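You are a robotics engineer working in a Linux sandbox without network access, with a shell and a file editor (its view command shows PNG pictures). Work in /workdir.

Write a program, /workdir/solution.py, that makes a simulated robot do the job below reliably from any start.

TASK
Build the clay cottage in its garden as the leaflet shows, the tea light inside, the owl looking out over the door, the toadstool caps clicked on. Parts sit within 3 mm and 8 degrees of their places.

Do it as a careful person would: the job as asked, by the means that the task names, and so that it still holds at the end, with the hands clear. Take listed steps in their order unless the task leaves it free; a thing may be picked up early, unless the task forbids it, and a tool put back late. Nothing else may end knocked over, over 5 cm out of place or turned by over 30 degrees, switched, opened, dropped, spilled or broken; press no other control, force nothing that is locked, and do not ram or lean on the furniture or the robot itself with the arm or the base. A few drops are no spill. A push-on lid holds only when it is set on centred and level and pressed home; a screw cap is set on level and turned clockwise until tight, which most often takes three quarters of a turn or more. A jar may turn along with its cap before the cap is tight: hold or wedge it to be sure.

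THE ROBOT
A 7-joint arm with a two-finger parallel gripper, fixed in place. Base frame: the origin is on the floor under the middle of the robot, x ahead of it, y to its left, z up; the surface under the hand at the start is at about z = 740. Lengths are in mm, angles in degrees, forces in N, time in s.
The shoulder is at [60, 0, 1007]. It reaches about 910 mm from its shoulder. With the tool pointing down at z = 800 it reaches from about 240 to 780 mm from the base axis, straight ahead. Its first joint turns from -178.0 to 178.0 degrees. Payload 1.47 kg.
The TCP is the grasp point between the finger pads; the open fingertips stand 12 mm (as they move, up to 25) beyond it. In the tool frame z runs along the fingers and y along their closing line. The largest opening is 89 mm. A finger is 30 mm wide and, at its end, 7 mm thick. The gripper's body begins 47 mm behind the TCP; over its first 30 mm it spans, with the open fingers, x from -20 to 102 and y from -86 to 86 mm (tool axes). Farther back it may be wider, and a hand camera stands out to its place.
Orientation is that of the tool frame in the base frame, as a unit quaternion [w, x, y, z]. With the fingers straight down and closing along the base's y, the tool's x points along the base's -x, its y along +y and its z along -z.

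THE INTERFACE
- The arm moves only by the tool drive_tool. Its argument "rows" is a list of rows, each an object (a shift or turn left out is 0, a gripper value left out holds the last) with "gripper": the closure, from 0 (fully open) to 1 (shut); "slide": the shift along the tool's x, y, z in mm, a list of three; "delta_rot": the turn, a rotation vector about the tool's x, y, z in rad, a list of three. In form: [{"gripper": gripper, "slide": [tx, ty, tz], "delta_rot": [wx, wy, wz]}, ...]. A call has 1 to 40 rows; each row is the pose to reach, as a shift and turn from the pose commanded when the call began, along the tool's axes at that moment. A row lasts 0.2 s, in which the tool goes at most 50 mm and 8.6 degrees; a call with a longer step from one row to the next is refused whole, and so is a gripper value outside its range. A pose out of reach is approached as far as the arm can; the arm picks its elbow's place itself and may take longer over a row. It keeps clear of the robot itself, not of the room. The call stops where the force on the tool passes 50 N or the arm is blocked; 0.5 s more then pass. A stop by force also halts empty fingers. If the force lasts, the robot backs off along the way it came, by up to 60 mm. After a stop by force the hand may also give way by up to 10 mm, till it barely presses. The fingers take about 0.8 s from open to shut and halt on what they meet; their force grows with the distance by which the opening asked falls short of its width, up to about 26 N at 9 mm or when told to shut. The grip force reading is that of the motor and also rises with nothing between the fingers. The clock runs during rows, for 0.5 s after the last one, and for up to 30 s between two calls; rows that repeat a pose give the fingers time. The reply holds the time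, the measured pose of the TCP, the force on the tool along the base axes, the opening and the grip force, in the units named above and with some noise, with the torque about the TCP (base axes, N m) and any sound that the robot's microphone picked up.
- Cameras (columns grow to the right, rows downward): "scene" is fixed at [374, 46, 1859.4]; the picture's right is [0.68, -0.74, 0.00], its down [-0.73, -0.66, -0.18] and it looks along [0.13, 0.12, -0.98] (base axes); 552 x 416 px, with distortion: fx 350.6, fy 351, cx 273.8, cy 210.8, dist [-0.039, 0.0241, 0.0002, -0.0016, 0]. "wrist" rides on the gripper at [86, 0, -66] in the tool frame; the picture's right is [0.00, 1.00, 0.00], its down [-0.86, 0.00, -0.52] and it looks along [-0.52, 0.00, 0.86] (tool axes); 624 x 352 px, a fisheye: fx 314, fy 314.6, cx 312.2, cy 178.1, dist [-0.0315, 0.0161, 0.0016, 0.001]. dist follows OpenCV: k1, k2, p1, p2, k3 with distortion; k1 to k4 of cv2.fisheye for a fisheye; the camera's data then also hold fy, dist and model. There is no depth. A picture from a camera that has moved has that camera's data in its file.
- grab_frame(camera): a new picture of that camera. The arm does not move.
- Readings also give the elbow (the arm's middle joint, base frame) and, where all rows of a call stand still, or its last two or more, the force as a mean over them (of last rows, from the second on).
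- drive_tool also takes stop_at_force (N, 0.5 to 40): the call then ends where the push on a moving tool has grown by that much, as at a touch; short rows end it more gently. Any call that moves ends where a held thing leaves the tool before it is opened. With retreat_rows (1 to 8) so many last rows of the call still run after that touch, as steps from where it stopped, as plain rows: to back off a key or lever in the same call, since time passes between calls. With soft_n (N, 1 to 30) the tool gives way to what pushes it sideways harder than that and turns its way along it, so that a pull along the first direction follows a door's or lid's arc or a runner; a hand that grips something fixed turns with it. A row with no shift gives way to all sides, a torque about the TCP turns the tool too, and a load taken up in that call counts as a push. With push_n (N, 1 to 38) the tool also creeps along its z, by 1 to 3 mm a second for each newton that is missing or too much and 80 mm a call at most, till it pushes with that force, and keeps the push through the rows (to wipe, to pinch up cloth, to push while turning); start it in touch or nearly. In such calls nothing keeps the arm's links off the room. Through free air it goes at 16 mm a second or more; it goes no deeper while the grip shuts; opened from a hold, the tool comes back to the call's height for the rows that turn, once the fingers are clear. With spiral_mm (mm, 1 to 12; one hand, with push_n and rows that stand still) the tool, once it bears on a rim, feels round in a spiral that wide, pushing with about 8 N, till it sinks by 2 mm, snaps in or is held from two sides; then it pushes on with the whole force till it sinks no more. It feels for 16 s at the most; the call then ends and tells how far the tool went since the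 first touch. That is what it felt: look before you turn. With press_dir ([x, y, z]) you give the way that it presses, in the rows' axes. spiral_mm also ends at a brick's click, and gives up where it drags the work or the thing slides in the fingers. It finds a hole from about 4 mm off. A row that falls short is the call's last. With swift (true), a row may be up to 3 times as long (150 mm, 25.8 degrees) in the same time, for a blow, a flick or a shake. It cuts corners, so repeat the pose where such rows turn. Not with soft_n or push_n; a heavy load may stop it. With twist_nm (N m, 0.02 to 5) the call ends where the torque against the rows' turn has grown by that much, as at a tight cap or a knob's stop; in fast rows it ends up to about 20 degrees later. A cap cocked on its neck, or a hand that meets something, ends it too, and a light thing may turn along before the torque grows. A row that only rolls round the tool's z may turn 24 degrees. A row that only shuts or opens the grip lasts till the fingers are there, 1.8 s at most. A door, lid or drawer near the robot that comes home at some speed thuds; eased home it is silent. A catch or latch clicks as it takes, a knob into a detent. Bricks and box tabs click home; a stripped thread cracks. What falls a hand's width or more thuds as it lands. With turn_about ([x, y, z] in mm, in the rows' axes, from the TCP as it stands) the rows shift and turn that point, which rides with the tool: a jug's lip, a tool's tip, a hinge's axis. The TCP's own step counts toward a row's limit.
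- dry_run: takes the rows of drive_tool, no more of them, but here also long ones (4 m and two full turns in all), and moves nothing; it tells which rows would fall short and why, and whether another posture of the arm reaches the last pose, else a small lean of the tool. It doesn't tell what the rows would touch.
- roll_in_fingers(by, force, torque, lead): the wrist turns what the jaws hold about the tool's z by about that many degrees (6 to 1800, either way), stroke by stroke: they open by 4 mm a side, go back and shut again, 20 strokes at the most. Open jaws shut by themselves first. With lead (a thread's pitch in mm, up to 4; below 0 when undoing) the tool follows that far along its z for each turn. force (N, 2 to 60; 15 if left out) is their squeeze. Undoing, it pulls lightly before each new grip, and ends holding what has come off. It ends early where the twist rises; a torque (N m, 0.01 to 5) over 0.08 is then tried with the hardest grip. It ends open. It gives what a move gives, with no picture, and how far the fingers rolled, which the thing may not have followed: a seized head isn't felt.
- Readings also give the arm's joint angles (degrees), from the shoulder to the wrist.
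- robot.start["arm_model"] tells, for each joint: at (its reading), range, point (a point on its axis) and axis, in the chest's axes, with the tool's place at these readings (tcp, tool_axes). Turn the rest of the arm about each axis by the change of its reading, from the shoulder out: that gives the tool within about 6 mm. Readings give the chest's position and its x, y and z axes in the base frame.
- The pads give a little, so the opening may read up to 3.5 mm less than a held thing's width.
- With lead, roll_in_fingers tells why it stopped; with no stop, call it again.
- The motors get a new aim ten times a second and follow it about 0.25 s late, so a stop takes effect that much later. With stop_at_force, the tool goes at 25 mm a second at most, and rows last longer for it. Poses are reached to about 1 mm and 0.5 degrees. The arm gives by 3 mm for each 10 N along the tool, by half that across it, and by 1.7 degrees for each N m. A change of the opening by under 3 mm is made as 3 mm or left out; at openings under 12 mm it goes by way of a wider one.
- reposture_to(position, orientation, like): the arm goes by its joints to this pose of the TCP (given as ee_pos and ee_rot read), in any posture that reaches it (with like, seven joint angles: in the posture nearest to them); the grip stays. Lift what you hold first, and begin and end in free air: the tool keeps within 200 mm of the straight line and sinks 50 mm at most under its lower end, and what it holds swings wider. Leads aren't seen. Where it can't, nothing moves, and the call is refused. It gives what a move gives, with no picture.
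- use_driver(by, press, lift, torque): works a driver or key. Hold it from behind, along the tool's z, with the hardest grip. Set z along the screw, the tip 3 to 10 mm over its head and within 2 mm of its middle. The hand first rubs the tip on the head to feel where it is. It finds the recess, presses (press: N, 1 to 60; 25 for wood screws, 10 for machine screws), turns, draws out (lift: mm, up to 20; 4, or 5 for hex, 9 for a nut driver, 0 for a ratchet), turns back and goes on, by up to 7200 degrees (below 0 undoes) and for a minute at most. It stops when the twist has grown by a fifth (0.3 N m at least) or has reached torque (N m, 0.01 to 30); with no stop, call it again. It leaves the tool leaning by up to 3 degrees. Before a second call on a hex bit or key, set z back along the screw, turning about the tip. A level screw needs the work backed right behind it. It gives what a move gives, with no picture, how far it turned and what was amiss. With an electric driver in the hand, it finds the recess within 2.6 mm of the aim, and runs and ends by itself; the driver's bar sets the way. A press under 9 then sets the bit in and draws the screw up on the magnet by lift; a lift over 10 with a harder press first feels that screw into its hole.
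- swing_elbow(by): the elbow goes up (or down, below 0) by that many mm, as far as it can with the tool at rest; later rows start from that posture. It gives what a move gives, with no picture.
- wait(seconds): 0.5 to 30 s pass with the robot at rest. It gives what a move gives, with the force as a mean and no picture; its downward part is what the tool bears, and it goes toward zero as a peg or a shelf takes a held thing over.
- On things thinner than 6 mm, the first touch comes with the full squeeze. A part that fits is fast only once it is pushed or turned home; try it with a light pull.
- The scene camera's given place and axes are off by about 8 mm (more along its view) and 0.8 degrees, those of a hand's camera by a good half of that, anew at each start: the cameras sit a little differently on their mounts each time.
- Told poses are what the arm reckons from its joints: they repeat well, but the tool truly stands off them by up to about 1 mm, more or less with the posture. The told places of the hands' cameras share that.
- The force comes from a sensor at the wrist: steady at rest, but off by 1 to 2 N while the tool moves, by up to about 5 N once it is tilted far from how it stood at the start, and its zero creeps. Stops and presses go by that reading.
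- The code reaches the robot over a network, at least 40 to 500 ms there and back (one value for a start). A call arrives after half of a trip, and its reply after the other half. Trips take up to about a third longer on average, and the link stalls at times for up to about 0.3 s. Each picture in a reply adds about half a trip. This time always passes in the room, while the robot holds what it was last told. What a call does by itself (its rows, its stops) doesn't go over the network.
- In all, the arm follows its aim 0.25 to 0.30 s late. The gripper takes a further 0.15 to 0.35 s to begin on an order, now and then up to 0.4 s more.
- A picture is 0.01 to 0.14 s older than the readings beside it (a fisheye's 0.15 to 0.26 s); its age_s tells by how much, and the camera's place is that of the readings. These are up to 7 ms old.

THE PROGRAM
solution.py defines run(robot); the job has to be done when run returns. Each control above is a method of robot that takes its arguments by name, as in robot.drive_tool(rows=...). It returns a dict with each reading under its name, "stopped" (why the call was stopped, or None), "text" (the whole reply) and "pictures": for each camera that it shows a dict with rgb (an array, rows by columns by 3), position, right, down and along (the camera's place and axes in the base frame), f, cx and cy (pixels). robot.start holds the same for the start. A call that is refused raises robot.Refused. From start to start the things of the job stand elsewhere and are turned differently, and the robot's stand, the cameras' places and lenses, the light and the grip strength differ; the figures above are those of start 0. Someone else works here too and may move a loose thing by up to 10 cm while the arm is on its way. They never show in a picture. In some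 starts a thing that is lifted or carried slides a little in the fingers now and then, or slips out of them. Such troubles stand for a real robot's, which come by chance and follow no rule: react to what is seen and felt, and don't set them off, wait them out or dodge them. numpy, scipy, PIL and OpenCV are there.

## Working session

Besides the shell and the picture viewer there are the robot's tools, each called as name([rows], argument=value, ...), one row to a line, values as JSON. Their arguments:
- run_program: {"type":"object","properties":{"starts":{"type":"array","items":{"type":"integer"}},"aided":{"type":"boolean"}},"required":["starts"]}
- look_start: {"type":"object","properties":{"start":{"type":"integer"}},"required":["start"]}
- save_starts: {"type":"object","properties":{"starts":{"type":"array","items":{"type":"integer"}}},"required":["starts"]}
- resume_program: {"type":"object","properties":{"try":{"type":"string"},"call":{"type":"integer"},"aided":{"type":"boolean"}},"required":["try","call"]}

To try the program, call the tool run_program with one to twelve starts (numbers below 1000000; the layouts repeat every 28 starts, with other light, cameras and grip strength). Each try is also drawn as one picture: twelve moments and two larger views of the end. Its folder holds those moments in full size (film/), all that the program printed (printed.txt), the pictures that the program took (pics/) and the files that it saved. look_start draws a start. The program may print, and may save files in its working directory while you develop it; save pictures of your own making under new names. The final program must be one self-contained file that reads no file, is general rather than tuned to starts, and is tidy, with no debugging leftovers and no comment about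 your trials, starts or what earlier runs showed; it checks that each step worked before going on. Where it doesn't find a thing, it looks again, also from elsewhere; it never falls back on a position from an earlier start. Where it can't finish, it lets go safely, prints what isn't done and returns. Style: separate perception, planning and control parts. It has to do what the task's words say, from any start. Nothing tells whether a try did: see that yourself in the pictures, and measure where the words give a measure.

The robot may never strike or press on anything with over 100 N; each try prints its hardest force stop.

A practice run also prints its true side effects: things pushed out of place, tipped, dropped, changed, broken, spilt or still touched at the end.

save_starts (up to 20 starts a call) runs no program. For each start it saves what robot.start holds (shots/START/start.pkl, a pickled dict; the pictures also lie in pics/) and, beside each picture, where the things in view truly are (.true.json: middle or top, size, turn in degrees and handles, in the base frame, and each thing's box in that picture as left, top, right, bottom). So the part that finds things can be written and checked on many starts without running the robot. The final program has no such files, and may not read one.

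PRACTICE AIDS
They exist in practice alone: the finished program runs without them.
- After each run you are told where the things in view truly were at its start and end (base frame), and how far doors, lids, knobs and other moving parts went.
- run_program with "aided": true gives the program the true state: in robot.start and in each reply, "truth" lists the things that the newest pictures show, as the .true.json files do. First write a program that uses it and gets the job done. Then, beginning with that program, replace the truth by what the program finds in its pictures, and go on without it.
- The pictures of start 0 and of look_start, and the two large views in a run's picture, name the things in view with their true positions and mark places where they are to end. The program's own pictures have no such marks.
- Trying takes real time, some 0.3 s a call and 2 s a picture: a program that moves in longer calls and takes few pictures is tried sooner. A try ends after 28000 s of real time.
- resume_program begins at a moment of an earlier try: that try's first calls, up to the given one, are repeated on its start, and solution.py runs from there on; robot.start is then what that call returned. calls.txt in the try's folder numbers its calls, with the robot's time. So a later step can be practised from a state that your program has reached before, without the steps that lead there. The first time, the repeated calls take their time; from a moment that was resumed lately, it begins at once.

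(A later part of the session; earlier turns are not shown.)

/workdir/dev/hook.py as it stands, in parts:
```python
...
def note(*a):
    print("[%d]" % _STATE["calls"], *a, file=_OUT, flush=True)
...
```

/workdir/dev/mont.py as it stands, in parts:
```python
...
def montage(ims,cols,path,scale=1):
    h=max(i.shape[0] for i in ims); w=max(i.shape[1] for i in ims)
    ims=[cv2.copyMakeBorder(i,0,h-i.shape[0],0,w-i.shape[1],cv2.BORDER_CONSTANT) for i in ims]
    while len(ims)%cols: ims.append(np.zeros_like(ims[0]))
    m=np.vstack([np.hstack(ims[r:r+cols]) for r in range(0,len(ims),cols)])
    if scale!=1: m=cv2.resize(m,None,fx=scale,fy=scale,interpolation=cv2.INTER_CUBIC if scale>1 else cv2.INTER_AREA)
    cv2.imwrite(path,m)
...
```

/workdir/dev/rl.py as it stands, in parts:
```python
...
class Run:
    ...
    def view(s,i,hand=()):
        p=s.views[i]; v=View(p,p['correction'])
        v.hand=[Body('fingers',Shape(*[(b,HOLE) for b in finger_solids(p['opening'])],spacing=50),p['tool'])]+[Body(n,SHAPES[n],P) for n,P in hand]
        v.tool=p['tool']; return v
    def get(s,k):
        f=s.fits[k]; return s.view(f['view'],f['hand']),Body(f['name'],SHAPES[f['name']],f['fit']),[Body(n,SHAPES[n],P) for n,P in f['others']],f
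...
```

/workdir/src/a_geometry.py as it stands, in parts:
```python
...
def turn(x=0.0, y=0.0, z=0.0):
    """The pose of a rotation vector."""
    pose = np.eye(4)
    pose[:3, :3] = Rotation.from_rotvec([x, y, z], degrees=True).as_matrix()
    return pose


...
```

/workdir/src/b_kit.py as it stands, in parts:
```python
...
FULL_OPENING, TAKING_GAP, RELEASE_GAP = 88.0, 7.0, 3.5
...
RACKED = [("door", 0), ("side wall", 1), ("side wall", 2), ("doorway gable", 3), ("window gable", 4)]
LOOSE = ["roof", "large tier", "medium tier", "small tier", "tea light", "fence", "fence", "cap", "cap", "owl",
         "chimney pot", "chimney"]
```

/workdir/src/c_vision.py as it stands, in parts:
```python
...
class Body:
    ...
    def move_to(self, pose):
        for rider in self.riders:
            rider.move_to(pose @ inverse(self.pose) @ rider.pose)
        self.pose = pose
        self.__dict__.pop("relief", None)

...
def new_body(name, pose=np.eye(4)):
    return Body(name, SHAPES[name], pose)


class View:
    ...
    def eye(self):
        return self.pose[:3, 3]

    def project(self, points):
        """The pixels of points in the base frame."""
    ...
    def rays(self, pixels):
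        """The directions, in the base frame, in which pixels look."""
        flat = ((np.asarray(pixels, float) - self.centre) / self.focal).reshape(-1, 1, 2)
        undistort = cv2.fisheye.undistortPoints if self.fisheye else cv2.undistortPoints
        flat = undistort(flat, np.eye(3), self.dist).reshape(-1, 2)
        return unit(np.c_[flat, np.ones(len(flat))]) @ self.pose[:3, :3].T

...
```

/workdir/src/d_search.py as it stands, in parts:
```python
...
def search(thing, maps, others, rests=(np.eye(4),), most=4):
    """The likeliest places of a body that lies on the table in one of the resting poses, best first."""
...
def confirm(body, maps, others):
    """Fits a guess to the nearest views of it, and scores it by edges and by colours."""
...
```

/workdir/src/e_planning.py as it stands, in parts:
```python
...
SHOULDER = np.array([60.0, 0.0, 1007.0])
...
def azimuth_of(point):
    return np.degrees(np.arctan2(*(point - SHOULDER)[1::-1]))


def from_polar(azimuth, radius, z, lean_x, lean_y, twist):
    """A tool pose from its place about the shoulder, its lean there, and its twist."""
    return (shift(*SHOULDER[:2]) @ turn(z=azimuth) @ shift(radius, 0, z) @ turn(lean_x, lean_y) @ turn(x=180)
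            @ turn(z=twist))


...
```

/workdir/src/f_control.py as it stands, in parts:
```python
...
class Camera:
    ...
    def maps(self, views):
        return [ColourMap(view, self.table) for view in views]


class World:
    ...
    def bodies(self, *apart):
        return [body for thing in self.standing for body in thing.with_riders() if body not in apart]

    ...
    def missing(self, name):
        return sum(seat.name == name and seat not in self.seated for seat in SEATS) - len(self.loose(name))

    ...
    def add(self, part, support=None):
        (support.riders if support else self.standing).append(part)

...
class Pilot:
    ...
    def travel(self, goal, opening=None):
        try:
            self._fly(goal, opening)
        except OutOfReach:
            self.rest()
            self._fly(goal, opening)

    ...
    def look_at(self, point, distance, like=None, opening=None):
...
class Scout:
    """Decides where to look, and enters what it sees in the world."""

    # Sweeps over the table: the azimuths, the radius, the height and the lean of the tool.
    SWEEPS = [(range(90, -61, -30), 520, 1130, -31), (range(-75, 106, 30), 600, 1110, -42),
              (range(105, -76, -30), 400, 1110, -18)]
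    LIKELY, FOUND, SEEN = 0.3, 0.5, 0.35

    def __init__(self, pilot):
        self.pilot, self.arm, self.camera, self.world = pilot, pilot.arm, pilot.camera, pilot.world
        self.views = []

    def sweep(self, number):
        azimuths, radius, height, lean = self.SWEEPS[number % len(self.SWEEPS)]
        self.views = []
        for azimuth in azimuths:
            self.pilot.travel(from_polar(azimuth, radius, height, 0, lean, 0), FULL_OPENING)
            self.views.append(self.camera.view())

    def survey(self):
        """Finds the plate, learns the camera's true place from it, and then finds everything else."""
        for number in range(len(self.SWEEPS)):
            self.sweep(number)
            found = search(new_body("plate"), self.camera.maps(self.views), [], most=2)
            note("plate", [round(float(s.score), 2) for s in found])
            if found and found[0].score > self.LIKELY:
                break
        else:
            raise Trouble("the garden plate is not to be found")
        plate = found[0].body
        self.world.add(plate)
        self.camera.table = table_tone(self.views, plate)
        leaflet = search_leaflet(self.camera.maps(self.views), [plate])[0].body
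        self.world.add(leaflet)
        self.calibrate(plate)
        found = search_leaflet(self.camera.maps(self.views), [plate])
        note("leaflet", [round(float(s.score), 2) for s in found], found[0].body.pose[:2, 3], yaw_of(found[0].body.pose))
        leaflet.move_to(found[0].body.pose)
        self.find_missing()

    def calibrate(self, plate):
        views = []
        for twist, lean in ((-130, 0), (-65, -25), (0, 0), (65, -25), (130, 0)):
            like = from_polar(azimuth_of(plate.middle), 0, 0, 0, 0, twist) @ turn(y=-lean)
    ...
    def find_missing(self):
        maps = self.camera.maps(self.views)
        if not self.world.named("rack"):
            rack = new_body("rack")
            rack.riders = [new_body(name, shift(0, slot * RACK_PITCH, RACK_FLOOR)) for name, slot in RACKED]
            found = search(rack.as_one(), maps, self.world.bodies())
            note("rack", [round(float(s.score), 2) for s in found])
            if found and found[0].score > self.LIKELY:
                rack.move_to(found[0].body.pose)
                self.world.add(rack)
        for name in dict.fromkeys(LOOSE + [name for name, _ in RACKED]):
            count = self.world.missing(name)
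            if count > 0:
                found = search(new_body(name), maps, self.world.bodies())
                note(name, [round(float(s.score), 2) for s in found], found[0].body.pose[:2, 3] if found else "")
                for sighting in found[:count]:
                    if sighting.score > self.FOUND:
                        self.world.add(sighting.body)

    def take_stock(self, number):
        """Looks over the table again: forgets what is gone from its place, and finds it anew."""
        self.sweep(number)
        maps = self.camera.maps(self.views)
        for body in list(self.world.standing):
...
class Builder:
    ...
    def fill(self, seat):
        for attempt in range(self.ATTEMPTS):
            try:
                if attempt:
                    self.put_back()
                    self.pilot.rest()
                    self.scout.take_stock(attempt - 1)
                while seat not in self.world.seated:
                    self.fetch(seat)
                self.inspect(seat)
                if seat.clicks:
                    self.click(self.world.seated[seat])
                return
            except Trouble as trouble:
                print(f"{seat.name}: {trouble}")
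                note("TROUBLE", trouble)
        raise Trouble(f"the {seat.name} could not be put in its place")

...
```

```bash
cd /workdir && cat src/e_planning.py; cat dev/sm.py dev/rl.py dev/lib.py; ls runs runs/018*
```

```text
# ======================================================================================
# Planning: the arm's reach, room for the hand, grips and routes.
# ======================================================================================

SHOULDER = np.array([60.0, 0.0, 1007.0])
UPPER_ARM, FOREARM, WRIST_LENGTH, WRIST_OFFSET = 297.7, 351.2, 246.8, 76.0
LEAST_STRETCH, FULL_STRETCH, COLUMN_RADIUS = 160.0, 642.0, 100.0
TOOL_DOWN = turn(y=180)
LEANS = (0, 3, -3, 8, -8, 16, -16, 24, -24, 32, -32, 40, -40, 48, -48)
HOVER, CRUISING_HEIGHT, TURN_PER_ROW, STAGING_COST = 18.0, 130.0, 7.5, 5.0


class Posture:
    """How the arm stands for each of some tool poses, with its elbow up."""

    def __init__(self, poses):
        tcp, sideways, axis = poses[:, :3, 3] - SHOULDER, poses[:, :3, 0], poses[:, :3, 2]
        outward = unit(tcp - (tcp * axis).sum(1, keepdims=True) * axis)
        wrist = tcp - WRIST_LENGTH * axis - WRIST_OFFSET * outward
        stretch = np.linalg.norm(wrist, axis=1, keepdims=True)
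        along = (UPPER_ARM ** 2 + stretch ** 2 - FOREARM ** 2) / (2 * stretch)
        upward = unit((0, 0, 1) - wrist * wrist[:, 2:] / stretch ** 2)
        elbow = wrist * along / stretch + upward * np.sqrt(np.maximum(UPPER_ARM ** 2 - along ** 2, 0))
        self.links = SHOULDER + np.stack([elbow + share * (wrist - elbow) for share in np.linspace(0, 1, 6)], 1)
        self.twist = np.degrees(np.arctan2((np.cross(outward, sideways) * axis).sum(1), (outward * sideways).sum(1)))
        self.stretch = stretch[:, 0]
        self.reserve = np.minimum(FULL_STRETCH - self.stretch, np.hypot(*wrist[:, :2].T) - LEAST_STRETCH)


def fingertip(opening):
    """How far the fingertips stand beyond the TCP."""
    return np.sqrt(55 ** 2 - (opening / 2 - 9) ** 2) - 29.9


def finger_solids(opening):
    """Each finger is a pad, a rib and two links, given here outwards from the pad's face and back from its tip."""
    knuckle = 54 - 0.14 * opening
    linkage = [(0, 39), (13.5, 39), (28, 53), (knuckle, 60), (knuckle, 73), (knuckle - 10, 95), (0, 95)]
    solids = [box(32, (0, 7.5), (0, 45)), box(20, (0, 13.5), (10, 45)), box(34, (0, 15), (38, 80)),
              slab(linkage, (-10, 10))[:, (1, 0, 2)]]
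    return [(solid + (0, opening / 2, -fingertip(opening))) * (1, side, -1) for solid in solids for side in (-1, 1)]


def surface(corners, spacing):
    """Points all over a convex solid."""
    points = [corners]
    for triangle in corners[ConvexHull(corners).simplices]:
        count = int(2 * np.linalg.norm(np.ptp(triangle, axis=0)) / spacing) + 1
        shares = np.array([(i, j, count - i - j) for i in range(count + 1) for j in range(count + 1 - i)])
        points.append(shares @ triangle / count)
    points = np.vstack(points)
    outermost = points[np.argsort(-np.linalg.norm(points - corners.mean(0), axis=1))]
    return outermost[np.unique(np.floor(outermost / spacing), axis=0, return_index=True)[1]]


@functools.lru_cache
def housing_points():
    """The gripper's body, its camera, its connector, its flange and the wrist."""
    solids = [np.vstack([box(42, 90, (-47, -46)), box(44, 100, (-60, -55)), box(60, 100, (-110, -100))]),
              box((20, 114), 76, (-100, -44)), box((-56, 0), 39, (-138, -80)),
              lathe([(78, -165), (78, -105)]), lathe([(102, -290), (102, -160)])]
    return np.vstack([surface(solid, 10) for solid in solids])


@functools.lru_cache
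def hand_points(opening):
    """Points all over the hand, in the tool frame."""
    return np.vstack([surface(solid, 6) for solid in finger_solids(opening)] + [housing_points()])


class Terrain:
    """The heights of the bodies on the table. What clears it also clears it from any higher place."""

    MARGINS = (1, 3, 6, 12)
    LINK_RADIUS = 64

    def __init__(self, bodies):
        patches = [body.relief for body in bodies] or [(np.zeros(2, int), np.zeros((1, 1), np.float32))]
        self.origin = np.min([corner for corner, _ in patches], 0) - self.LINK_RADIUS
        far = np.max([corner + heights.shape for corner, heights in patches], 0) + self.LINK_RADIUS
        ground = np.zeros(far - self.origin, np.float32)
        for corner, heights in patches:
            x, y = corner - self.origin
            area = ground[x:x + heights.shape[0], y:y + heights.shape[1]]
            np.maximum(area, heights, out=area)
        self.layers = np.stack([self._widen(ground, margin, cv2.MORPH_ELLIPSE) for margin in self.MARGINS], -1)
        self.link_layer = self._widen(ground, self.LINK_RADIUS, cv2.MORPH_RECT)

    @staticmethod
    def _widen(ground, margin, outline):
        cells = 2 * int(np.ceil(margin / CELL)) + 1
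        widened = cv2.dilate(ground, cv2.getStructuringElement(outline, (cells, cells)))
        return widened + margin * (widened > TABLE_Z + PLATE_TOP + 1)

    def _cells(self, points):
        cells = np.rint(points[..., :2] / CELL).astype(int) - self.origin
        return tuple(np.clip(cells[..., i], 0, self.link_layer.shape[i] - 1) for i in (0, 1))

    def room(self, poses, points):
        """For each pose, the widest margin by which points that ride with it clear the bodies; 0 if by none."""
        result = []
        for pose in poses:
            world = apply(pose, points)
            clear = (world[:, 2:] >= self.layers[self._cells(world)]).all(0)
            free = world[:, 2].min() > TABLE_Z + 0.5 and np.hypot(*(world - SHOULDER)[:, :2].T).min() > COLUMN_RADIUS
            result.append(max(np.array(self.MARGINS) * clear) * free)
        return np.array(result)

    def admits(self, posture, slack=0):
        """For each pose of a posture, whether the arm reaches it with its forearm clear."""
        floor = np.maximum(self.link_layer[self._cells(posture.links)], TABLE_Z + self.LINK_RADIUS)
        return (posture.reserve > -slack) & (posture.links[..., 2] >= floor).all(1)


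def pose_costs(poses, lift, terrain, points):
    """How awkward it is to bring the hand straight down by lift to each pose; infinite where it can't be done."""
    poses = np.asarray(poses)
    below, above = Posture(poses), Posture(raised(poses, lift))
    able = np.flatnonzero(terrain.admits(below) & (above.reserve > 0))
    room, twist = terrain.room(poses[able], points), np.abs(below.twist[able])
    costs = np.full(len(poses), np.inf)
    costs[able] = (np.where(room > 0, 12 / np.maximum(room, 1) - 1, np.inf)
                   + np.maximum(20 - above.reserve[able], 0) / 8 + np.maximum(twist - 155, 0) / 8 + twist / 400)
    return costs


@dataclass
class Grip:
    """A way to hold a part: the tool's pose in the part's frame, the width there, and what speaks against it."""
    tool: np.ndarray
    width: float
    depth: float
    cost: float

    def opening(self, gap):
        return min(self.width + 2 * gap, FULL_OPENING)


@functools.lru_cache
def grips_of(name):
    """The fingers come from above, or lean about their closing line with a corner of the pad leading."""
    grips, shape = [], SHAPES[name]
    for hold in HOLDS[name]:
        for heading, offset, lean in itertools.product(hold.headings, hold.offsets, LEANS):
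            sine, cosine = abs(np.sin(np.radians(lean))), np.cos(np.radians(lean))
            from_side = min(16, hold.span / 4 / max(sine, 1e-6))
            from_tip = (hold.span / 2 - from_side * sine) / cosine
            aside = np.sign(lean) * (16 - from_side)
            tool = (turn(z=heading) @ shift(offset, 0, hold.lowest + hold.span / 2) @ turn(y=lean) @ TOOL_DOWN
                    @ shift(x=aside, z=from_tip - fingertip(hold.width)))
            on_pads = abs(offset - aside) < hold.length / 2 + 10 or not offset
            if on_pads and shape.distance(apply(tool, hand_points(hold.width + 4))).min() > 0:
                cost = hold.cost + abs(lean) / 8 + abs(offset) / 8
                grips.append(Grip(tool, hold.width, shape.high[2] - hold.lowest, cost))
    return sorted(grips, key=lambda grip: grip.cost)


@dataclass
class Transfer:
    """A grip, the part's poses where it is taken and set down, and how far the pads tip it over as they close."""
    grip: Grip
    source: np.ndarray
    target: np.ndarray
    tip: float
    opening: float
    cost: float

    def tool_at(self, pose):
        return pose @ turn(x=self.tip) @ self.grip.tool


def alike(name, pose):
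    """All the poses in which a part looks as it does in this one."""
    return [pose @ turn(z=angle) for angle in range(0, 360, SYMMETRY[name])]


def plan_transfer(part, targets, depth, terrain, tips=(0,)):
    """The least awkward way to bring a part down by depth into one of the target poses, or None."""
    sources = alike(part.name, part.pose)
    targets = [pose for target in targets for pose in alike(part.name, target)]
    best = None
    for tip, grip in itertools.product(tips, grips_of(part.name)):
        cost = grip.cost + abs(tip)
        if best and cost >= best.cost:
            continue
        opening = grip.opening(TAKING_GAP + abs(np.sin(np.radians(tip))) * part.shape.high[2])
        taking = pose_costs([pose @ turn(x=tip) @ grip.tool for pose in sources], grip.depth, terrain, hand_points(opening))
        if np.isfinite(taking.min()):
            setting = pose_costs([pose @ grip.tool for pose in targets], depth + HOVER, terrain,
                                 hand_points(grip.opening(RELEASE_GAP)))
            cost += taking.min() + setting.min()
            if cost < (best.cost if best else np.inf):
                best = Transfer(grip, sources[taking.argmin()], targets[setting.argmin()], tip, opening, cost)
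    return best


def plan_staging(part, places, target, depth, terrain, tips):
    """The first half of a transfer by way of a free place on the table, with the cost of both halves; or None."""
    for x, y, _ in places:
        poses = [on_table(x, y, yaw) for yaw in range(0, SYMMETRY[part.name], 30)]
        first = plan_transfer(part, poses, 0, terrain, tips)
        second = first and plan_transfer(part.at(first.target), [target], depth, terrain)
        if second:
            first.cost += second.cost + STAGING_COST
            return first
    return None


def plan_press(part, terrain):
    """The tool's pose with its shut fingertips on top of a part, or None."""
    top = part.pose @ shift(z=part.shape.high[2])
    options = list(itertools.product(range(0, 360, 15), (0, 8, -8, 16, -16)))
    poses = [top @ turn(z=heading) @ turn(y=lean) @ TOOL_DOWN @ shift(z=-fingertip(0)) for heading, lean in options]
    costs = pose_costs(poses, HOVER, terrain, hand_points(0)) + [abs(lean) / 2 for _, lean in options]
    return poses[costs.argmin()] if np.isfinite(costs.min()) else None


def azimuth_of(point):
    return np.degrees(np.arctan2(*(point - SHOULDER)[1::-1]))


def from_polar(azimuth, radius, z, lean_x, lean_y, twist):
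    """A tool pose from its place about the shoulder, its lean there, and its twist."""
    return (shift(*SHOULDER[:2]) @ turn(z=azimuth) @ shift(radius, 0, z) @ turn(lean_x, lean_y) @ turn(x=180)
            @ turn(z=twist))


def to_polar(pose, wrist_angle):
    """The numbers for from_polar; the twist is counted on the same side of the wrist's stop as wrist_angle."""
    azimuth = azimuth_of(pose[:3, 3])
    local = turn(z=-azimuth) @ shift(*-SHOULDER[:2]) @ pose
    lean = unit(np.cross((0, 0, -1), local[:3, 2])) * (180 - tilt_of(local))
    twist = yaw_of(turn(x=180) @ turn(*-lean) @ local)
    return np.array([azimuth, local[0, 3], local[2, 3], *lean[:2], wrist_angle + wrap(twist - wrist_angle)])


def within_reach(pose):
    """The pose, drawn in towards the shoulder if the arm is too short for it."""
    inward = unit((SHOULDER - pose[:3, 3]) * (1, 1, 0))
    for _ in range(6):
        pose = shift(*inward * max(Posture(pose[None]).stretch[0] - FULL_STRETCH, 0)) @ pose
    return pose


def rise(pose, top):
    """The way straight up from a pose, as far as the arm's length allows."""
    heights = np.linspace(0, top - pose[2, 3], int((top - pose[2, 3]) / 15) + 2)[1:]
    return [pose] + [within_reach(raised(pose, height)) for height in heights]


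def plan_route(start, wrist_angle, goal, terrain, points):
    """Three legs, up, round the shoulder and down, on which points that ride with the tool stay clear; or None."""
    hanging = max(pose[2, 3] - apply(pose, points)[:, 2].min() for pose in (start, goal))
    distance = np.linalg.norm(goal[:2, 3] - start[:2, 3])
    lowest = max(start[2, 3], goal[2, 3], TABLE_Z + hanging + min(distance, CRUISING_HEIGHT))
    for extra, detour in itertools.product((0, 25, 60, 110, 170, 250), (0, 100, 200)):
        up, down = rise(start, lowest + extra), rise(goal, lowest + extra)[::-1]
        first, last = to_polar(up[-1], wrist_angle), to_polar(down[0], Posture(goal[None]).twist[0])
        shares = np.linspace(0, 1, int(max(np.abs(last - first) * (1, 0.1, 0.1, 0.5, 0.5, 0.25)) + detour / 5) + 2)
        across = np.array([within_reach(from_polar(*first + share * (last - first) - (0, bulge, 0, 0, 0, 0)))
                           for share, bulge in zip(shares, detour * np.sin(np.pi * shares))])
        if terrain.admits(Posture(across), slack=1).all() and terrain.room(across, points).min() >= 12:
            return [up, list(across), down]
    return None


def plan_look(point, distance, like, mount, terrain, points):
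    """A tool pose from which the camera sees a point, near to a distance and to the orientation of like; or None."""
    azimuth, options = azimuth_of(point), []
    for yaw, lean, farther, aside in itertools.product(range(-180, 180, 30), (0, 12, 24, 36, -15), (0, 30, 70, 130),
                                                       (4, 14, -4)):
        pose = turn(z=azimuth) @ turn(y=-lean) @ turn(z=yaw - azimuth) @ like
        pose[:3, 3] += point - apply(pose @ mount @ turn(x=aside), (0, 0, distance + farther))
        if (pose @ mount)[2, 2] < -0.45:
            options.append((abs(yaw) / 15 + abs(lean) / 6 + farther / 30 + abs(aside - 4) / 12, pose))
    poses = np.array([pose for _, pose in sorted(options, key=lambda option: option[0])])
    posture = Posture(poses)
    for pose in poses[terrain.admits(posture) & (np.abs(posture.twist) < 177)]:
        if terrain.room([pose], points)[0] >= 6:
            return pose
    return None


class Hunt:
    """Where a seat may truly lie beside the place where it was seen. Each miss rules some offsets out."""

    PITCH, PLAY, SPREAD = 0.2, 0.55, 0.9

    def __init__(self, shape):
        self.swing = np.radians(shape.high[0])
        self.offsets = np.mgrid[-14:15, -14:15, -3:4].transpose(1, 2, 3, 0) * (self.PITCH, self.PITCH, 0.25)
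        self.belief = (1 + ((self.offsets / (self.SPREAD, self.SPREAD, 0.6)) ** 2).sum(-1)) ** -3

    def likeliest(self):
        chance = ndimage.gaussian_filter(self.belief, (1.6, 1.6, 0.2 / self.swing / 0.25), mode="constant")
        x, y, yaw = self.offsets[np.unravel_index(chance.argmax(), chance.shape)]
        return shift(x, y) @ turn(z=yaw)

    def missed_at(self, offset):
        x, y, yaw = np.abs(self.offsets - (*offset[:2, 3], yaw_of(offset))).transpose(3, 0, 1, 2)
        self.belief[(x < self.PLAY) & (y + yaw * self.swing < self.PLAY)] *= 0.1


def timed(path, speed):
    """One pose for each row along a path, with a gentle start and end; speed is in mm a row."""
    steps = [difference(a, b) for a, b in zip(path, path[1:])]
    rows = [max(np.linalg.norm(s[:3]) / speed, np.linalg.norm(s[3:]) / TURN_PER_ROW, 1e-6) for s in steps]
    marks, ramp = np.r_[0, np.cumsum(rows)], 3
    count = int(np.ceil(marks[-1])) + min(ramp, int(3 * marks[-1]))
    pace = np.minimum(np.minimum(np.arange(1, count + 1), np.arange(count, 0, -1)), ramp)
    places = np.interp(np.cumsum(pace) / pace.sum() * marks[-1], marks, np.arange(len(path)))
    indices = np.minimum(places.astype(int), len(steps) - 1)
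    return [path[k] @ step(steps[k] * (place - k)) for k, place in zip(indices, places)]
"""Short report of runs: python3 dev/sm.py 017"""
exec(open('/workdir/dev/rl.py').read())
import re,os
def tname(n): return 'cap' if 'cap' in n else NAMES.get(n,n)
for d in sorted(sum([glob.glob(f'/workdir/runs/{a}*') for a in sys.argv[1:]],[])):
    if not os.path.exists(d+'/notes.txt'): continue
    L=open(d+'/notes.txt').read().split('\n'); out=[]; probes=[]; low=[]
    for l in L:
        m=re.match(r'\[(\d+)\] (.*)',l)
        if not m:
            if l.strip(): out.append(l)
            continue
        c,t=m.groups()
        if t.startswith('=='): probes.append(0); cur=t
        if t.startswith('==') and 'STAGING' in t: out.append(l[:70])
        if t.startswith('lower'): probes[-1]+=1
        if t.startswith('gauge') and 'APPLIED' not in t: low.append('g'+t.split()[1])
        if 'TROUBLE' in t or 'APPLIED' in t or 'NOT SEEN' in t or 'Traceback' in t: out.append(f'[{c}] {cur[3:13] if probes else ""}: {t[:110]}')
        if t.startswith('press') and 'snap' in t: low.append('p'+t.split()[1]+('!' if 'limit' in t else ''))
        m=re.match(r'([a-z ]+) \[(0\.\d+(?:, [\d.]+)*)\]',t)
        if m and not probes:
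            sc=[float(x) for x in m.group(2).split(',')]; n=2 if m.group(1) in('cap','fence') else 1
            if len(sc)<n or sc[n-1]<0.56: low.append(f'{m.group(1)}{sc[:n+1]}')
    print(os.path.basename(d),'probes',','.join(map(str,probes)),' '.join(low),L[-2][-9:])
    for o in out: print('    ',o)
    R=Run(os.path.basename(d))
    last={}
    for v in R.views:
        for t in v['truth'] or []:
            last.setdefault(tname(t['name']),[]).append((v['call'],t))
    if not last: continue
    P=last['plate'][-1][1]; plate=on_table(*P['centre'][:2],P['yaw']); host={'plate':plate}; bad=[]
    fit=[f for f in R.fits if f['name']=='plate'][-1]['fit']
    if np.abs(difference(plate,fit)).max()<1.5: host={'plate':fit}
    for seat in SEATS:
        pose=host[seat.name]=host[seat.host]@seat.pose; mid=apply(pose,SHAPES[seat.name].middle)
        if seat.name not in last: bad.append(seat.name+' unseen'); continue
        c=max(c for c,t in last[seat.name] if np.linalg.norm(np.array(t['centre'])-mid)<30) if any(np.linalg.norm(np.array(t['centre'])-mid)<30 for c,t in last[seat.name]) else 0
        T=[t for cc,t in last[seat.name] if cc==c]
        if not T: bad.append(seat.name+' not there'); continue
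        t=min(T,key=lambda t:np.linalg.norm(np.array(t['centre'])-mid)); e=np.array(t['centre'])-mid
        sy=SYMMETRY[seat.name]; dy=0 if sy==ROUND else (t['yaw']-yaw_of(pose)+sy/2)%sy-sy/2
        if np.linalg.norm(e)>(3.2 if seat.name=='owl' else 2.4) or abs(dy)>4 or t['tilt']>2: bad.append(f'{seat.name} {e.round(1)} yaw {dy:.0f} tilt {t["tilt"]}')
    print('     TRUTH', 'ok' if not bad else bad)
exec(open('/workdir/dev/lib.py').read())
class Run:
    def __init__(s,d):
        s.L=pickle.load(open(f'/workdir/runs/{d}/log.pkl','rb')); s.fits=s.L['fits']; s.views=s.L['views']; s.moves=s.L['moves']
    def view(s,i,hand=()):
        p=s.views[i]; v=View(p,p['correction'])
        v.hand=[Body('fingers',Shape(*[(b,HOLE) for b in finger_solids(p['opening'])],spacing=50),p['tool'])]+[Body(n,SHAPES[n],P) for n,P in hand]
        v.tool=p['tool']; return v
    def get(s,k):
        f=s.fits[k]; return s.view(f['view'],f['hand']),Body(f['name'],SHAPES[f['name']],f['fit']),[Body(n,SHAPES[n],P) for n,P in f['others']],f
    def at(s,call,name=None):
        return [k for k,f in enumerate(s.fits) if s.views[f['view']]['call']==call and name in(None,f['name'])]
    def show(s,ks,cols=4,scale=2,path='v/m.png',pad=20):
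        ims=[]
        for k in ks:
            v,b,o,f=s.get(k); im=overlay(v,[b],o,scale=scale,pad=pad); cv2.putText(im,'%d %.2f'%(s.views[f['view']]['call'],f['score']),(2,14),0,0.5,(0,255,0),1); ims.append(im)
        montage(ims,cols,'/workdir/'+path)
def pose_of(o):
    P=shift(*o['ee_pos']); P[:3,:3]=Rotation.from_quat(np.roll(o['ee_rot'],-1)).as_matrix(); return P
import pickle,sys,time,json,glob
sys.path.insert(0,'/workdir/dev')
from mont import montage
for _f in sorted(glob.glob('/workdir/src/*.py')): exec(compile(open(_f).read(),_f,'exec'))
np.set_printoptions(precision=2,suppress=True,linewidth=170)
NAMES={'garden plate':'plate','electric tea light':'tea light','cottage door':'door','doorway gable':'doorway gable','cottage side wall':'side wall','window gable':'window gable','cottage roof':'roof','chimney':'chimney','chimney pot':'chimney pot','little owl':'owl','large fir tier':'large tier','medium fir tier':'medium tier','small fir tier':'small tier','picket fence':'fence'}
def true_body(t):
    n=NAMES[t['name']]; P=shift(t['centre'][0],t['centre'][1],t['foot_top_z'][0])@turn(z=t['yaw'])
    if 'gable' in n: P=P@shift(y=-2.4)
    return Body(n,SHAPES[n],P)
def overlay(v,bodies,others=(),scale=3,pad=12,gamma=0.8):
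    E=[Edges(v,b,[o for o in list(bodies)+list(others) if o is not b],5,b.pose,most=3000) for b in bodies]
    px=np.vstack([e.pixels for e in E])
    if not len(px): return np.zeros((10,10,3),np.uint8)
    lo=np.maximum(px.min(0)-pad,0).astype(int); hi=np.minimum(px.max(0)+pad,v.size).astype(int)
    im=(255*(v.rgb[lo[1]:hi[1],lo[0]:hi[0],::-1]/255)**gamma).astype(np.uint8)
    im=cv2.resize(im,None,fx=scale,fy=scale,interpolation=cv2.INTER_CUBIC)
    for e,b in zip(E,bodies):
        if not len(e): continue
        er,st=e.match(e.offset_at(b.pose),1.0)
        for p,a,s in zip(e.pixels,er,st):
            c=(0,255,255) if abs(a)<0.8 and s>0.4 else (255,0,255)
            cv2.circle(im,tuple((((p-lo+0.5)*scale-0.5)*16).astype(int)),14,c,-1,cv2.LINE_AA,4)
    return im
runs:
002_start1
004_start1
005_start20
006_start12
006_start20
006_start5
006_start7
007_start7
008_start7
009_start7
010_start7
011_start7
012_start7
013_start6
014_start6
015_start6
016_start119
016_start120
017_start112
017_start113
017_start114
017_start115
017_start116
017_start117
017_start118
017_start134
018_start121
018_start122
018_start123
018_start124
018_start125
018_start126
018_start127
018_start128

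runs/018_start121:
calls.txt
film
film.png
log.pkl
notes.txt
pics
printed.txt
solution.py

runs/018_start122:
calls.txt
film
film.png
log.pkl
notes.txt
pics
printed.txt
solution.py

runs/018_start123:
calls.txt
film
film.png
log.pkl
notes.txt
pics
printed.txt
solution.py

runs/018_start124:
calls.txt
film
film.png
log.pkl
notes.txt
pics
printed.txt
solution.py

runs/018_start125:
calls.txt
film
film.png
log.pkl
notes.txt
pics
printed.txt
solution.py

runs/018_start126:
calls.txt
film
film.png
log.pkl
notes.txt
pics
printed.txt
solution.py

runs/018_start127:
calls.txt
film
film.png
log.pkl
notes.txt
pics
printed.txt
solution.py

runs/018_start128:
calls.txt
film
film.png
log.pkl
notes.txt
pics
printed.txt
solution.py
```

```bash
cd /workdir && for s in 122 123 125 127; do echo "--- $s"; grep -v '^ ' runs/018_start$s/notes.txt | grep -E '^\[' | grep -E '==|lower|gripped|gauge|fit (plate|rack)|calib' | tail -12 | cut -c1-170; done
```

```text
--- 122
[136]   fit plate [-0.31 -0.2  -0.18 -0.    0.01  0.03] 0.81 943
[136] == side wall 0.5 w 9 lean 3 tip 0  [0.5]
[140]   fit rack [-0.3  -0.23  0.01  0.    0.    0.  ] 0.58 606
[145] gripped 9.2 9 [-0.5  0.2 -0.1] [-0.26  0.07 -0.55  0.05  0.08 -0.1 ]
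[150]   fit plate [ 0.16  0.32 -0.11 -0.    0.   -0.05] 0.83 1035
[154] lower [0. 0. 0.] [-0.14  0.27  5.97  0.18 -0.11 -0.11] [-0.3  0.2  0.2] stopped in row 21 
[156] lower [ 0.  -0.4  0. ] [ 0.33 -0.28  6.27  0.18 -0.11 -0.11] [-0.2  0.1  0.3] stopped in row 9: 
[158] lower [0.  3.5 0. ] [-0.05  2.69 72.97  0.07 -0.1  -0.1 ] [-0.4  1.   0. ] stopped in row 34 
[163]   fit rack [ 0.41  0.27 -0.05  0.    0.    0.08] 0.69 722
[165] lower [0. 0. 0.] [-0.58 -0.18  5.74  0.02  0.08 -0.3 ] [-0.3  0.5  0.6] stopped in row 26 
[167] lower [0.2 0.  0. ] [ 0.12 -0.1   5.74  0.02  0.08 -0.3 ] [-0.6  0.5  0.3] stopped in row 10 
[169] lower [0.  3.5 0. ] [-0.23  3.3  14.64  0.1   0.01 -0.31] [-0.8  0.4  0.6] stopped in row 16 
--- 123
[83]   fit plate [ 0.07 -0.06 -0.05 -0.    0.    0.01] 0.96 636
[86] lower [0. 0. 0.] [-0.26  0.09  0.63  0.25 -0.15  0.09] [-0.7  0.1  0.5] stopped in row 37 
[91]   fit plate [ 0.1   0.02 -0.04  0.    0.    0.01] 0.96 658
[91] == window gable 0.4 w 9 lean 0 tip 0  [0.4]
[94]   fit rack [ 0.11 -0.57  0.03  0.    0.    0.16] 0.5 528
[99] gripped 8.8 9 [-0.8  0.4  0.5] [ 0.14 -0.23 -0.02 -0.14 -0.07  0.19]
[104]   fit plate [ 0.03 -0.25 -0.03  0.   -0.    0.03] 0.79 473
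[106] lower [0. 0. 0.] [-0.01  0.07  8.7   0.    0.1  -0.11] [-0.7  0.4 -1.2] stopped in row 24 
[108] lower [ 0.  -0.4  0. ] [-0.2  -0.24  8.5   0.    0.1  -0.11] [-0.8  0.2 -1.2] stopped in row 10 
[110] lower [0.  3.5 0. ] [ 0.45  2.82 10.7  -0.08  0.01 -0.11] [-0.9 -0.1  0.9] stopped in row 25 
[115]   fit rack [-0.32  0.07  0.02  0.   -0.   -0.08] 0.49 491
[117] lower [0. 0. 0.] [-0.41 -0.33  0.07 -0.04  0.06  0.21] [-0.7  0.3  0.7] stopped in row 32 
--- 125
[43]   fit plate [ 0.38  0.12  0.06 -0.   -0.   -0.01] 0.86 581
[45] lower [0. 0. 0.] [-0.34  0.08 -0.01 -0.11  0.04 -0.16] [ 0.  -0.2  0.7] stopped in row 34 
[50]   fit plate [-0.17 -0.02 -0.08  0.   -0.    0.04] 0.92 662
[50] == door 1.4 w 13 lean 0 tip 0  [1.4]
[54]   fit rack [-0.05  0.08  0.02  0.   -0.    0.17] 0.56 420
[60] gripped 13.2 13 [0.1 0.3 0.4] [-0.09 -0.04 -0.61 -0.1   0.02  0.01]
[65]   fit plate [-0.38 -0.03  0.02  0.    0.01 -0.01] 0.96 909
[67] lower [0. 0. 0.] [ 0.02  0.22  8.76 -0.03  0.09  0.09] [-0.2 -0.1 -0.1] stopped in row 24 
[69] lower [ 0.  -0.4  0. ] [ 0.06 -0.13  9.56  0.11  0.01  0.09] [-0.2 -0.7  0.4] stopped in row 9: 
[71] lower [0.  3.5 0. ] [-0.16  2.94  9.96 -0.03  0.09  0.09] [ 0.  -0.3  0.5] stopped in row 24 
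[76]   fit rack [ 0.26 -0.04  0.02  0.    0.   -0.17] 0.64 356
[78] lower [0. 0. 0.] [-0.28  0.42 -0.12  0.24 -0.08 -0.06] [ 0.  -0.1  0.6] stopped in row 31 
--- 127
[354] == cap 2.2 w 30 lean 8 tip 0  [2.2]
[363] gripped 30.1 30 [-0.3  0.2  1.5] [-0.1   0.29  0.46  0.13 -0.08  0.06]
[368]   fit plate [-0.2  -0.22  0.03  0.   -0.    0.01] 0.88 479
[370] lower [0. 0. 0.] [-0.01 -0.42  1.95 -0.1   0.02  0.06] [-0.7  0.6  1.2] stopped in row 29 
[376]   fit plate [ 0.2   0.16 -0.    0.    0.    0.02] 0.86 249
[383] == fence 6.5 w 57.2 lean 16 tip 0  [6.6, 6.5]
[392] gripped 57.3 57.2 [-0.8  0.9  1.1] [-0.07 -0.37 -0.03  0.03  0.13 -0.08]
[397]   fit plate [-0.4   0.59 -0.03  0.    0.   -0.02] 0.86 285
[399] lower [0. 0. 0.] [ 0.56  0.28 10.2  -0.11  0.16 -0.11] [-0.2 -0.2  1.5] stopped in row 22 
[401] lower [-0.2  0.   0. ] [-0.25  0.01  9.9  -0.11  0.16 -0.11] [-0.1  0.4  0.8] stopped in row 9: 
[403] lower [0.  3.5 0. ] [ 0.14  4.35 10.6  -0.16  0.06 -0.13] [0.  0.2 1.4] stopped in row 22 
[409] lower [0. 0. 0.] [ 0.09 -0.18  0.    0.05  0.12 -0.01] [0.  0.5 1.3] stopped in row 24 
```

```bash
cd /workdir && sed -n '/^\[3[6-9][0-9]\]\|^\[4[0-3][0-9]\]/p' runs/018_start126/notes.txt | cut -c1-150 | head -70; head -20 runs/018_start126/notes.txt | cut -c1-150
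```

```text
[360] press 14  [-0.6  0.8  2.2] [ 0.54 -0.07 -1.54  0.   -0.27  0.16] stopped in row 27: the force on the tool changed by as much as was asked; the c
[362] press 26 snap [-0.9  0.9  2.1] [ 0.44 -0.47 -0.44  0.   -0.27  0.16] stopped in row 18: the force on the tool changed by as much as was asked; t
[363] == fence 3.4 w 57.2 lean 16 tip 0  [3.4]
[367]   fit fence [-0.19  0.    0.02  0.    0.    0.29] 0.62 354
[370]   fit fence [-0.05 -0.27  0.2   0.   -0.    0.08] 0.6 326
[372] gripped 57.4 57.2 [0.2 1.1 0.1] [-0.59 -0.17  0.3  -0.35 -0.09  0.19]
[377]   fit plate [ 0.01  0.31  0.04  0.    0.   -0.02] 0.92 290
[379] lower [0. 0. 0.] [-0.54  0.14  0.41  0.06 -0.03 -0.21] [0.  0.8 0.5] stopped in row 33 
[384]   fit plate [-0.37 -0.17 -0.02  0.    0.   -0.01] 0.91 328
[384]   fit fence [-0.15  0.55  0.42  0.62  0.04  0.21] 0.5 309
[384]   fit fence [-0.11  0.56  0.   -0.   -0.    0.03] 0.49 309
[384] TROUBLE it is not to be seen
[399] stock plate 0.78
[399] stock rack 0.81
[399] fence [0.24, 0.23, 0.22, 0.2, 0.16, 0.11] [-114.15  979.97]
[399] TROUBLE it is not to be seen
[415] stock plate 0.82
[415] stock rack 0.85
[415] fence [0.23, 0.2, 0.2, 0.2, 0.19, 0.17] [-175.58 1032.16]
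[415] TROUBLE it is not to be seen
[431] stock plate 0.8
[431] stock rack 0.82
[431] fence [0.59, 0.22, 0.19, 0.09, 0.0] [ 323.03 -115.91]
[431] == fence 1.8 w 57.2 lean 3 tip 0  [1.8]
[436]   fit fence [-0.02  0.27  0.    0.    0.    0.1 ] 0.54 349
[439]   fit fence [-0.04  0.16  0.12  0.    0.   -0.07] 0.41 345
[13] plate [0.53]
[28] calibration [ 4.28  3.77 11.01  0.43  0.2  -0.45] [500.12 114.08 740.  ] -119.48335206319375
[28] leaflet [0.78, 0.22, 0.04] [688.3  100.18] -96.39783886868719
[28] rack [0.69]
[28] roof [0.91, 0.08] [ 567.25 -136.67]
[28] large tier [0.72, 0.36, 0.33, 0.3, 0.24, 0.24] [255.58 356.38]
[28] medium tier [0.82, 0.43, 0.34, 0.34, 0.33, 0.3] [481.4  476.47]
[28] small tier [0.78, 0.49, 0.43, 0.36, 0.36, 0.3] [378.26 443.84]
[28] tea light [0.7, 0.3, 0.2, 0.07, 0.05, 0.04] [379.72 -87.01]
[28] fence [0.69, 0.21, 0.17, 0.05, 0.04, 0.0] [ 385.14 -196.03]
[28] cap [0.77, 0.76] [ 282.13 -364.4 ]
[28] owl [0.64, 0.26, 0.24, 0.24, 0.24, 0.0] [ 459.53 -325.57]
[28] chimney pot [0.78, 0.33, 0.31, 0.29, 0.29, 0.0] [ 276.53 -173.71]
[28] chimney [0.6, 0.29, 0.28, 0.25, 0.23, 0.11] [ 646.83 -296.15]
[28] == tea light 0.0 w 37 lean 0 tip 0  [0.0]
[33]   fit tea light [-0.09  0.01  0.02 -0.   -0.   -0.  ] 0.81 155
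[36]   fit tea light [ 0.19  0.29  0.22 -0.   -0.    0.01] 0.81 171
[38] gripped 36.3 37 [0.  0.6 0.3] [-0.06 -0.23  0.06  0.01  0.12  0.09]
[43]   fit plate [-0.02 -0.02  0.17 -0.    0.    0.05] 0.93 817
[45] lower [0. 0. 0.] [-0.35  0.1   0.61 -0.08  0.12 -0.28] [-0.3  0.7  1.4] stopped in row 32 
```

```bash
cd /workdir && cat > dev/q8.py <<'E'
exec(open('/workdir/dev/rl.py').read())
R=Run('018_start126')
ims=[]
for i in range(0,6):
    v=R.view(i)
    ims.append(v.rgb[...,::-1].astype(np.uint8).copy())
    print(i, v.project(np.array([323,-116,760.])))
montage(ims,2,'/workdir/v/m.png')
for t in R.views[4]['truth']+R.views[3]['truth']:
    if 'fence' in t['name'] or 'tea' in t['name']: print(t['name'],t['centre'],t['yaw'])
E
python3 dev/q8.py
```

```text
0 [424.06 465.44]
1 [444.   424.78]
2 [432.67 380.98]
3 [379.84 350.1 ]
4 [293.39 341.32]
5 [217.93 360.84]
electric tea light [379.0, -87.0, 758.0] 37.0
picket fence [384.0, -196.0, 759.0] 0.0
picket fence [322.0, -115.0, 759.0] 92.0
electric tea light [379.0, -87.0, 758.0] 37.0
picket fence [384.0, -196.0, 759.0] 0.0
picket fence [322.0, -115.0, 759.0] 92.0
```

View /workdir/v/m.png

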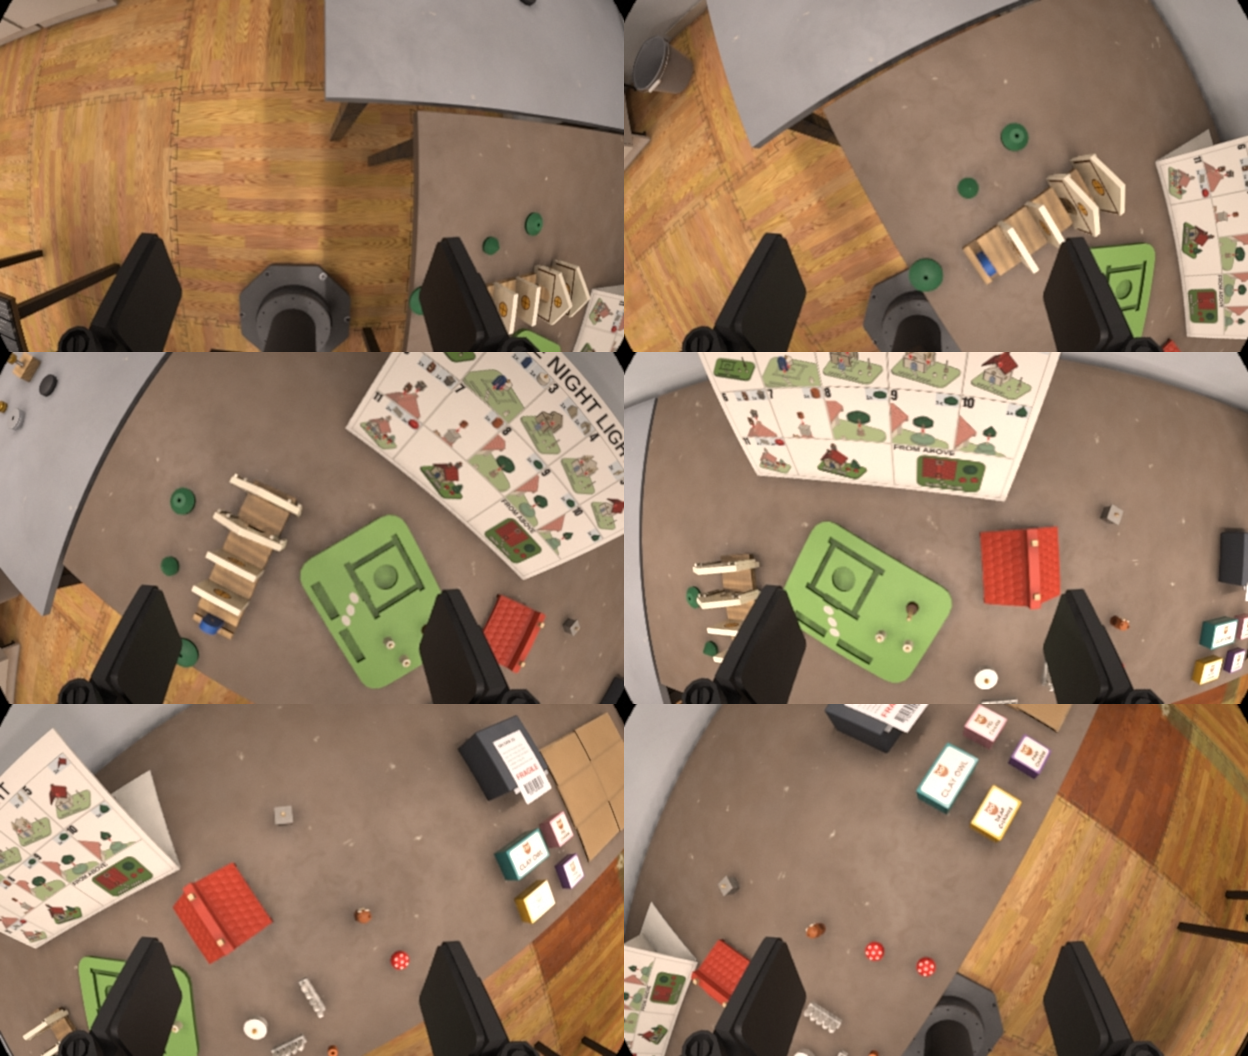

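```bash
cd /workdir && ls shots | tr '\n' ' '; cat > dev/q9.py <<'E'
exec(open('/workdir/dev/rl.py').read())
import os
rows=[]
for d in sorted(glob.glob('/workdir/shots/*')):
    T={}
    for f in glob.glob(d+'/pics/*.true.json'):
        j=json.load(open(f))
        things=j if isinstance(j,list) else j.get('things',j)
        for t in things:
            T[(t['name'],tuple(np.round(t['centre'][:2],-1)))]=t
    for (n,_),t in T.items():
        c=np.array(t['centre'],float); rows.append((os.path.basename(d),n,np.hypot(*(c-SHOULDER)[:2]),azimuth_of(c),c[0],c[1]))
names=sorted({r[1] for r in rows})
for n in names:
    a=np.array([r[2:] for r in rows if r[1]==n]); print('%-28s n=%d r %4.0f..%4.0f az %4.0f..%4.0f x %4.0f..%4.0f y %4.0f..%4.0f'%(n,len(a),a[:,0].min(),a[:,0].max(),a[:,1].min(),a[:,1].max(),a[:,2].min(),a[:,2].max(),a[:,3].min(),a[:,3].max()))
R=Run('018_start126')
v=R.view(3)
for px in [(312,0),(312,176),(312,340),(312,351)]:
    r=v.rays([px])[0]; p=v.eye+r*(760-v.eye[2])/r[2]; print(px,p,v.eye)
E
python3 dev/q9.py
```

```text
0 1 10 11 12 13 14 15 16 17 18 19 2 20 21 22 23 24 25 26 27 3 4 5 6 7 8 9 chimney                      n=28 r  340.. 795 az  -29..  44 x  366.. 825 y -295.. 479
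chimney pot                  n=28 r  278.. 827 az  -43..  70 x  205.. 864 y -386.. 398
cottage door                 n=28 r  297.. 624 az   28..  84 x  125.. 460 y  182.. 621
cottage roof                 n=28 r  459.. 822 az  -39..  34 x  416.. 857 y -292.. 380
cottage side wall            n=56 r  348.. 706 az   27..  81 x  164.. 564 y  200.. 691
doorway gable                n=28 r  454.. 750 az   26..  76 x  244.. 618 y  236.. 727
electric tea light           n=28 r  293.. 813 az  -52..  71 x  199.. 865 y -442.. 400
garden plate                 n=28 r  389.. 664 az    2..  63 x  330.. 592 y   15.. 523
large fir tier               n=28 r  313.. 816 az   26..  94 x   13.. 476 y  139.. 804
little owl                   n=28 r  283.. 771 az  -57..  44 x  328.. 825 y -416.. 294
medium fir tier              n=28 r  379.. 752 az   32..  94 x   19.. 672 y  311.. 730
picket fence                 n=56 r  286.. 859 az  -50..  43 x  322.. 896 y -476.. 338
small fir tier               n=28 r  319.. 782 az   31..  96 x   -6.. 719 y  179.. 738
window gable                 n=28 r  506.. 793 az   25..  74 x  282.. 670 y  254.. 761
(312, 0) [921.16   1.64 760.  ] [ 620.1   -0.9 1231.6]
(312, 176) [621.93   1.24 760.  ] [ 620.1   -0.9 1231.6]
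(312, 340) [349.33   0.95 760.  ] [ 620.1   -0.9 1231.6]
(312, 351) [326.48   0.93 760.  ] [ 620.1   -0.9 1231.6]
```

```bash
cd /workdir && cp -r src /tmp/src_ctx6a && python3 - <<'E'
p='src/f_control.py'; s=open(p).read()
def rep(a,b):
    global s
    assert s.count(a)==1,(s.count(a),a); s=s.replace(a,b)
rep('''    # Sweeps over the table: the azimuths, the radius, the height and the lean of the tool.
    SWEEPS = [(range(90, -61, -30), 520, 1130, -31), (range(-75, 106, 30), 600, 1110, -42),
              (range(105, -76, -30), 400, 1110, -18)]
    LIKELY, FOUND, SEEN = 0.3, 0.5, 0.35
''','''    # A sweep looks straight down from an outer and an inner ring: the tool's radius and its azimuths.
    RINGS = ((590, range(90, -61, -30)), (420, range(-45, 91, 45)))
    SWEEP_HEIGHT, SWEEP_LEAN, SWEEP_OFFSETS = 1130, -31, (0, -15, 10)
    LIKELY, FOUND, SURE, SEEN = 0.3, 0.48, 0.58, 0.35
''')
rep('''        self.views = []

    def sweep(self, number):
        azimuths, radius, height, lean = self.SWEEPS[number % len(self.SWEEPS)]
        self.views = []
        for azimuth in azimuths:
            self.pilot.travel(from_polar(azimuth, radius, height, 0, lean, 0), FULL_OPENING)
            self.views.append(self.camera.view())
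''','''        self.views, self.offsets = [], itertools.cycle(self.SWEEP_OFFSETS)

    def sweep(self):
        """Takes views of the whole table, each time from other places than the last."""
        self.views, offset = [], next(self.offsets)
        for radius, azimuths in self.RINGS:
            for azimuth in azimuths:
                pose = from_polar(azimuth + offset, radius, self.SWEEP_HEIGHT, 0, self.SWEEP_LEAN, 0)
                self.pilot.travel(pose, FULL_OPENING)
                self.views.append(self.camera.view())
''')
rep('''        for number in range(len(self.SWEEPS)):
            self.sweep(number)
''','''        for _ in self.SWEEP_OFFSETS:
            self.sweep()
''')
rep('''        leaflet.move_to(found[0].body.pose)
        self.find_missing()
''','''        leaflet.move_to(found[0].body.pose)
        self.find_missing()
        for _ in self.SWEEP_OFFSETS[1:]:
            if any(self.world.missing(name) for name in PARTS):
                self.take_stock()
''')
rep('''        for name in dict.fromkeys(LOOSE + [name for name, _ in RACKED]):
            count = self.world.missing(name)
            if count > 0:
                found = search(new_body(name), maps, self.world.bodies())
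                note(name, [round(float(s.score), 2) for s in found], found[0].body.pose[:2, 3] if found else "")
                for sighting in found[:count]:
                    if sighting.score > self.FOUND:
                        self.world.add(sighting.body)

    def take_stock(self, number):
        """Looks over the table again: forgets what is gone from its place, and finds it anew."""
        self.sweep(number)
''','''        doubtful = []
        for name in filter(self.world.missing, PARTS):
            found = search(new_body(name), maps, self.world.bodies())
            note(name, [round(float(s.score), 2) for s in found], found[0].body.pose[:2, 3] if found else "")
            for sighting in found[:self.world.missing(name)]:
                if sighting.score > self.SURE:
                    self.world.add(sighting.body)
                elif sighting.score > self.LIKELY:
                    doubtful.append(sighting.body)
        for body in doubtful:
            self.look_closer(body)

    def look_closer(self, body):
        """Enters a body in the world if nearer views bear it out."""
        views = [self.pilot.look_at(body.middle, 260, turn(z=turned) @ self.arm.aim) for turned in (0, 60)]
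        sighting = confirm(body, self.camera.maps(views), self.world.bodies())
        note("CLOSER", body.name, round(float(sighting.score), 2))
        if sighting.score > self.FOUND:
            self.world.add(sighting.body)

    def take_stock(self):
        """Looks over the table again: forgets what is gone from its place, and finds it anew."""
        self.sweep()
''')
rep("self.scout.take_stock(attempt - 1)","self.scout.take_stock()")
open(p,'w').write(s)
p='src/b_kit.py'; s=open(p).read()
rep('''LOOSE = ["roof", "large tier", "medium tier", "small tier", "tea light", "fence", "fence", "cap", "cap", "owl",
         "chimney pot", "chimney"]
''','''
# In the order in which they are looked for: what is easy to tell comes first.
PARTS = ["roof", "large tier", "medium tier", "small tier", "tea light", "fence", "cap", "owl", "chimney pot",
         "chimney", "door", "doorway gable", "window gable", "side wall"]
''')
open(p,'w').write(s)
E
sed -i "s/or 'NOT SEEN' in t/or 'NOT SEEN' in t or 'CLOSER' in t/" dev/sm.py; grep -n LOOSE dev/t_plan.py; dev/mk.sh
```

```text
(no output)
```

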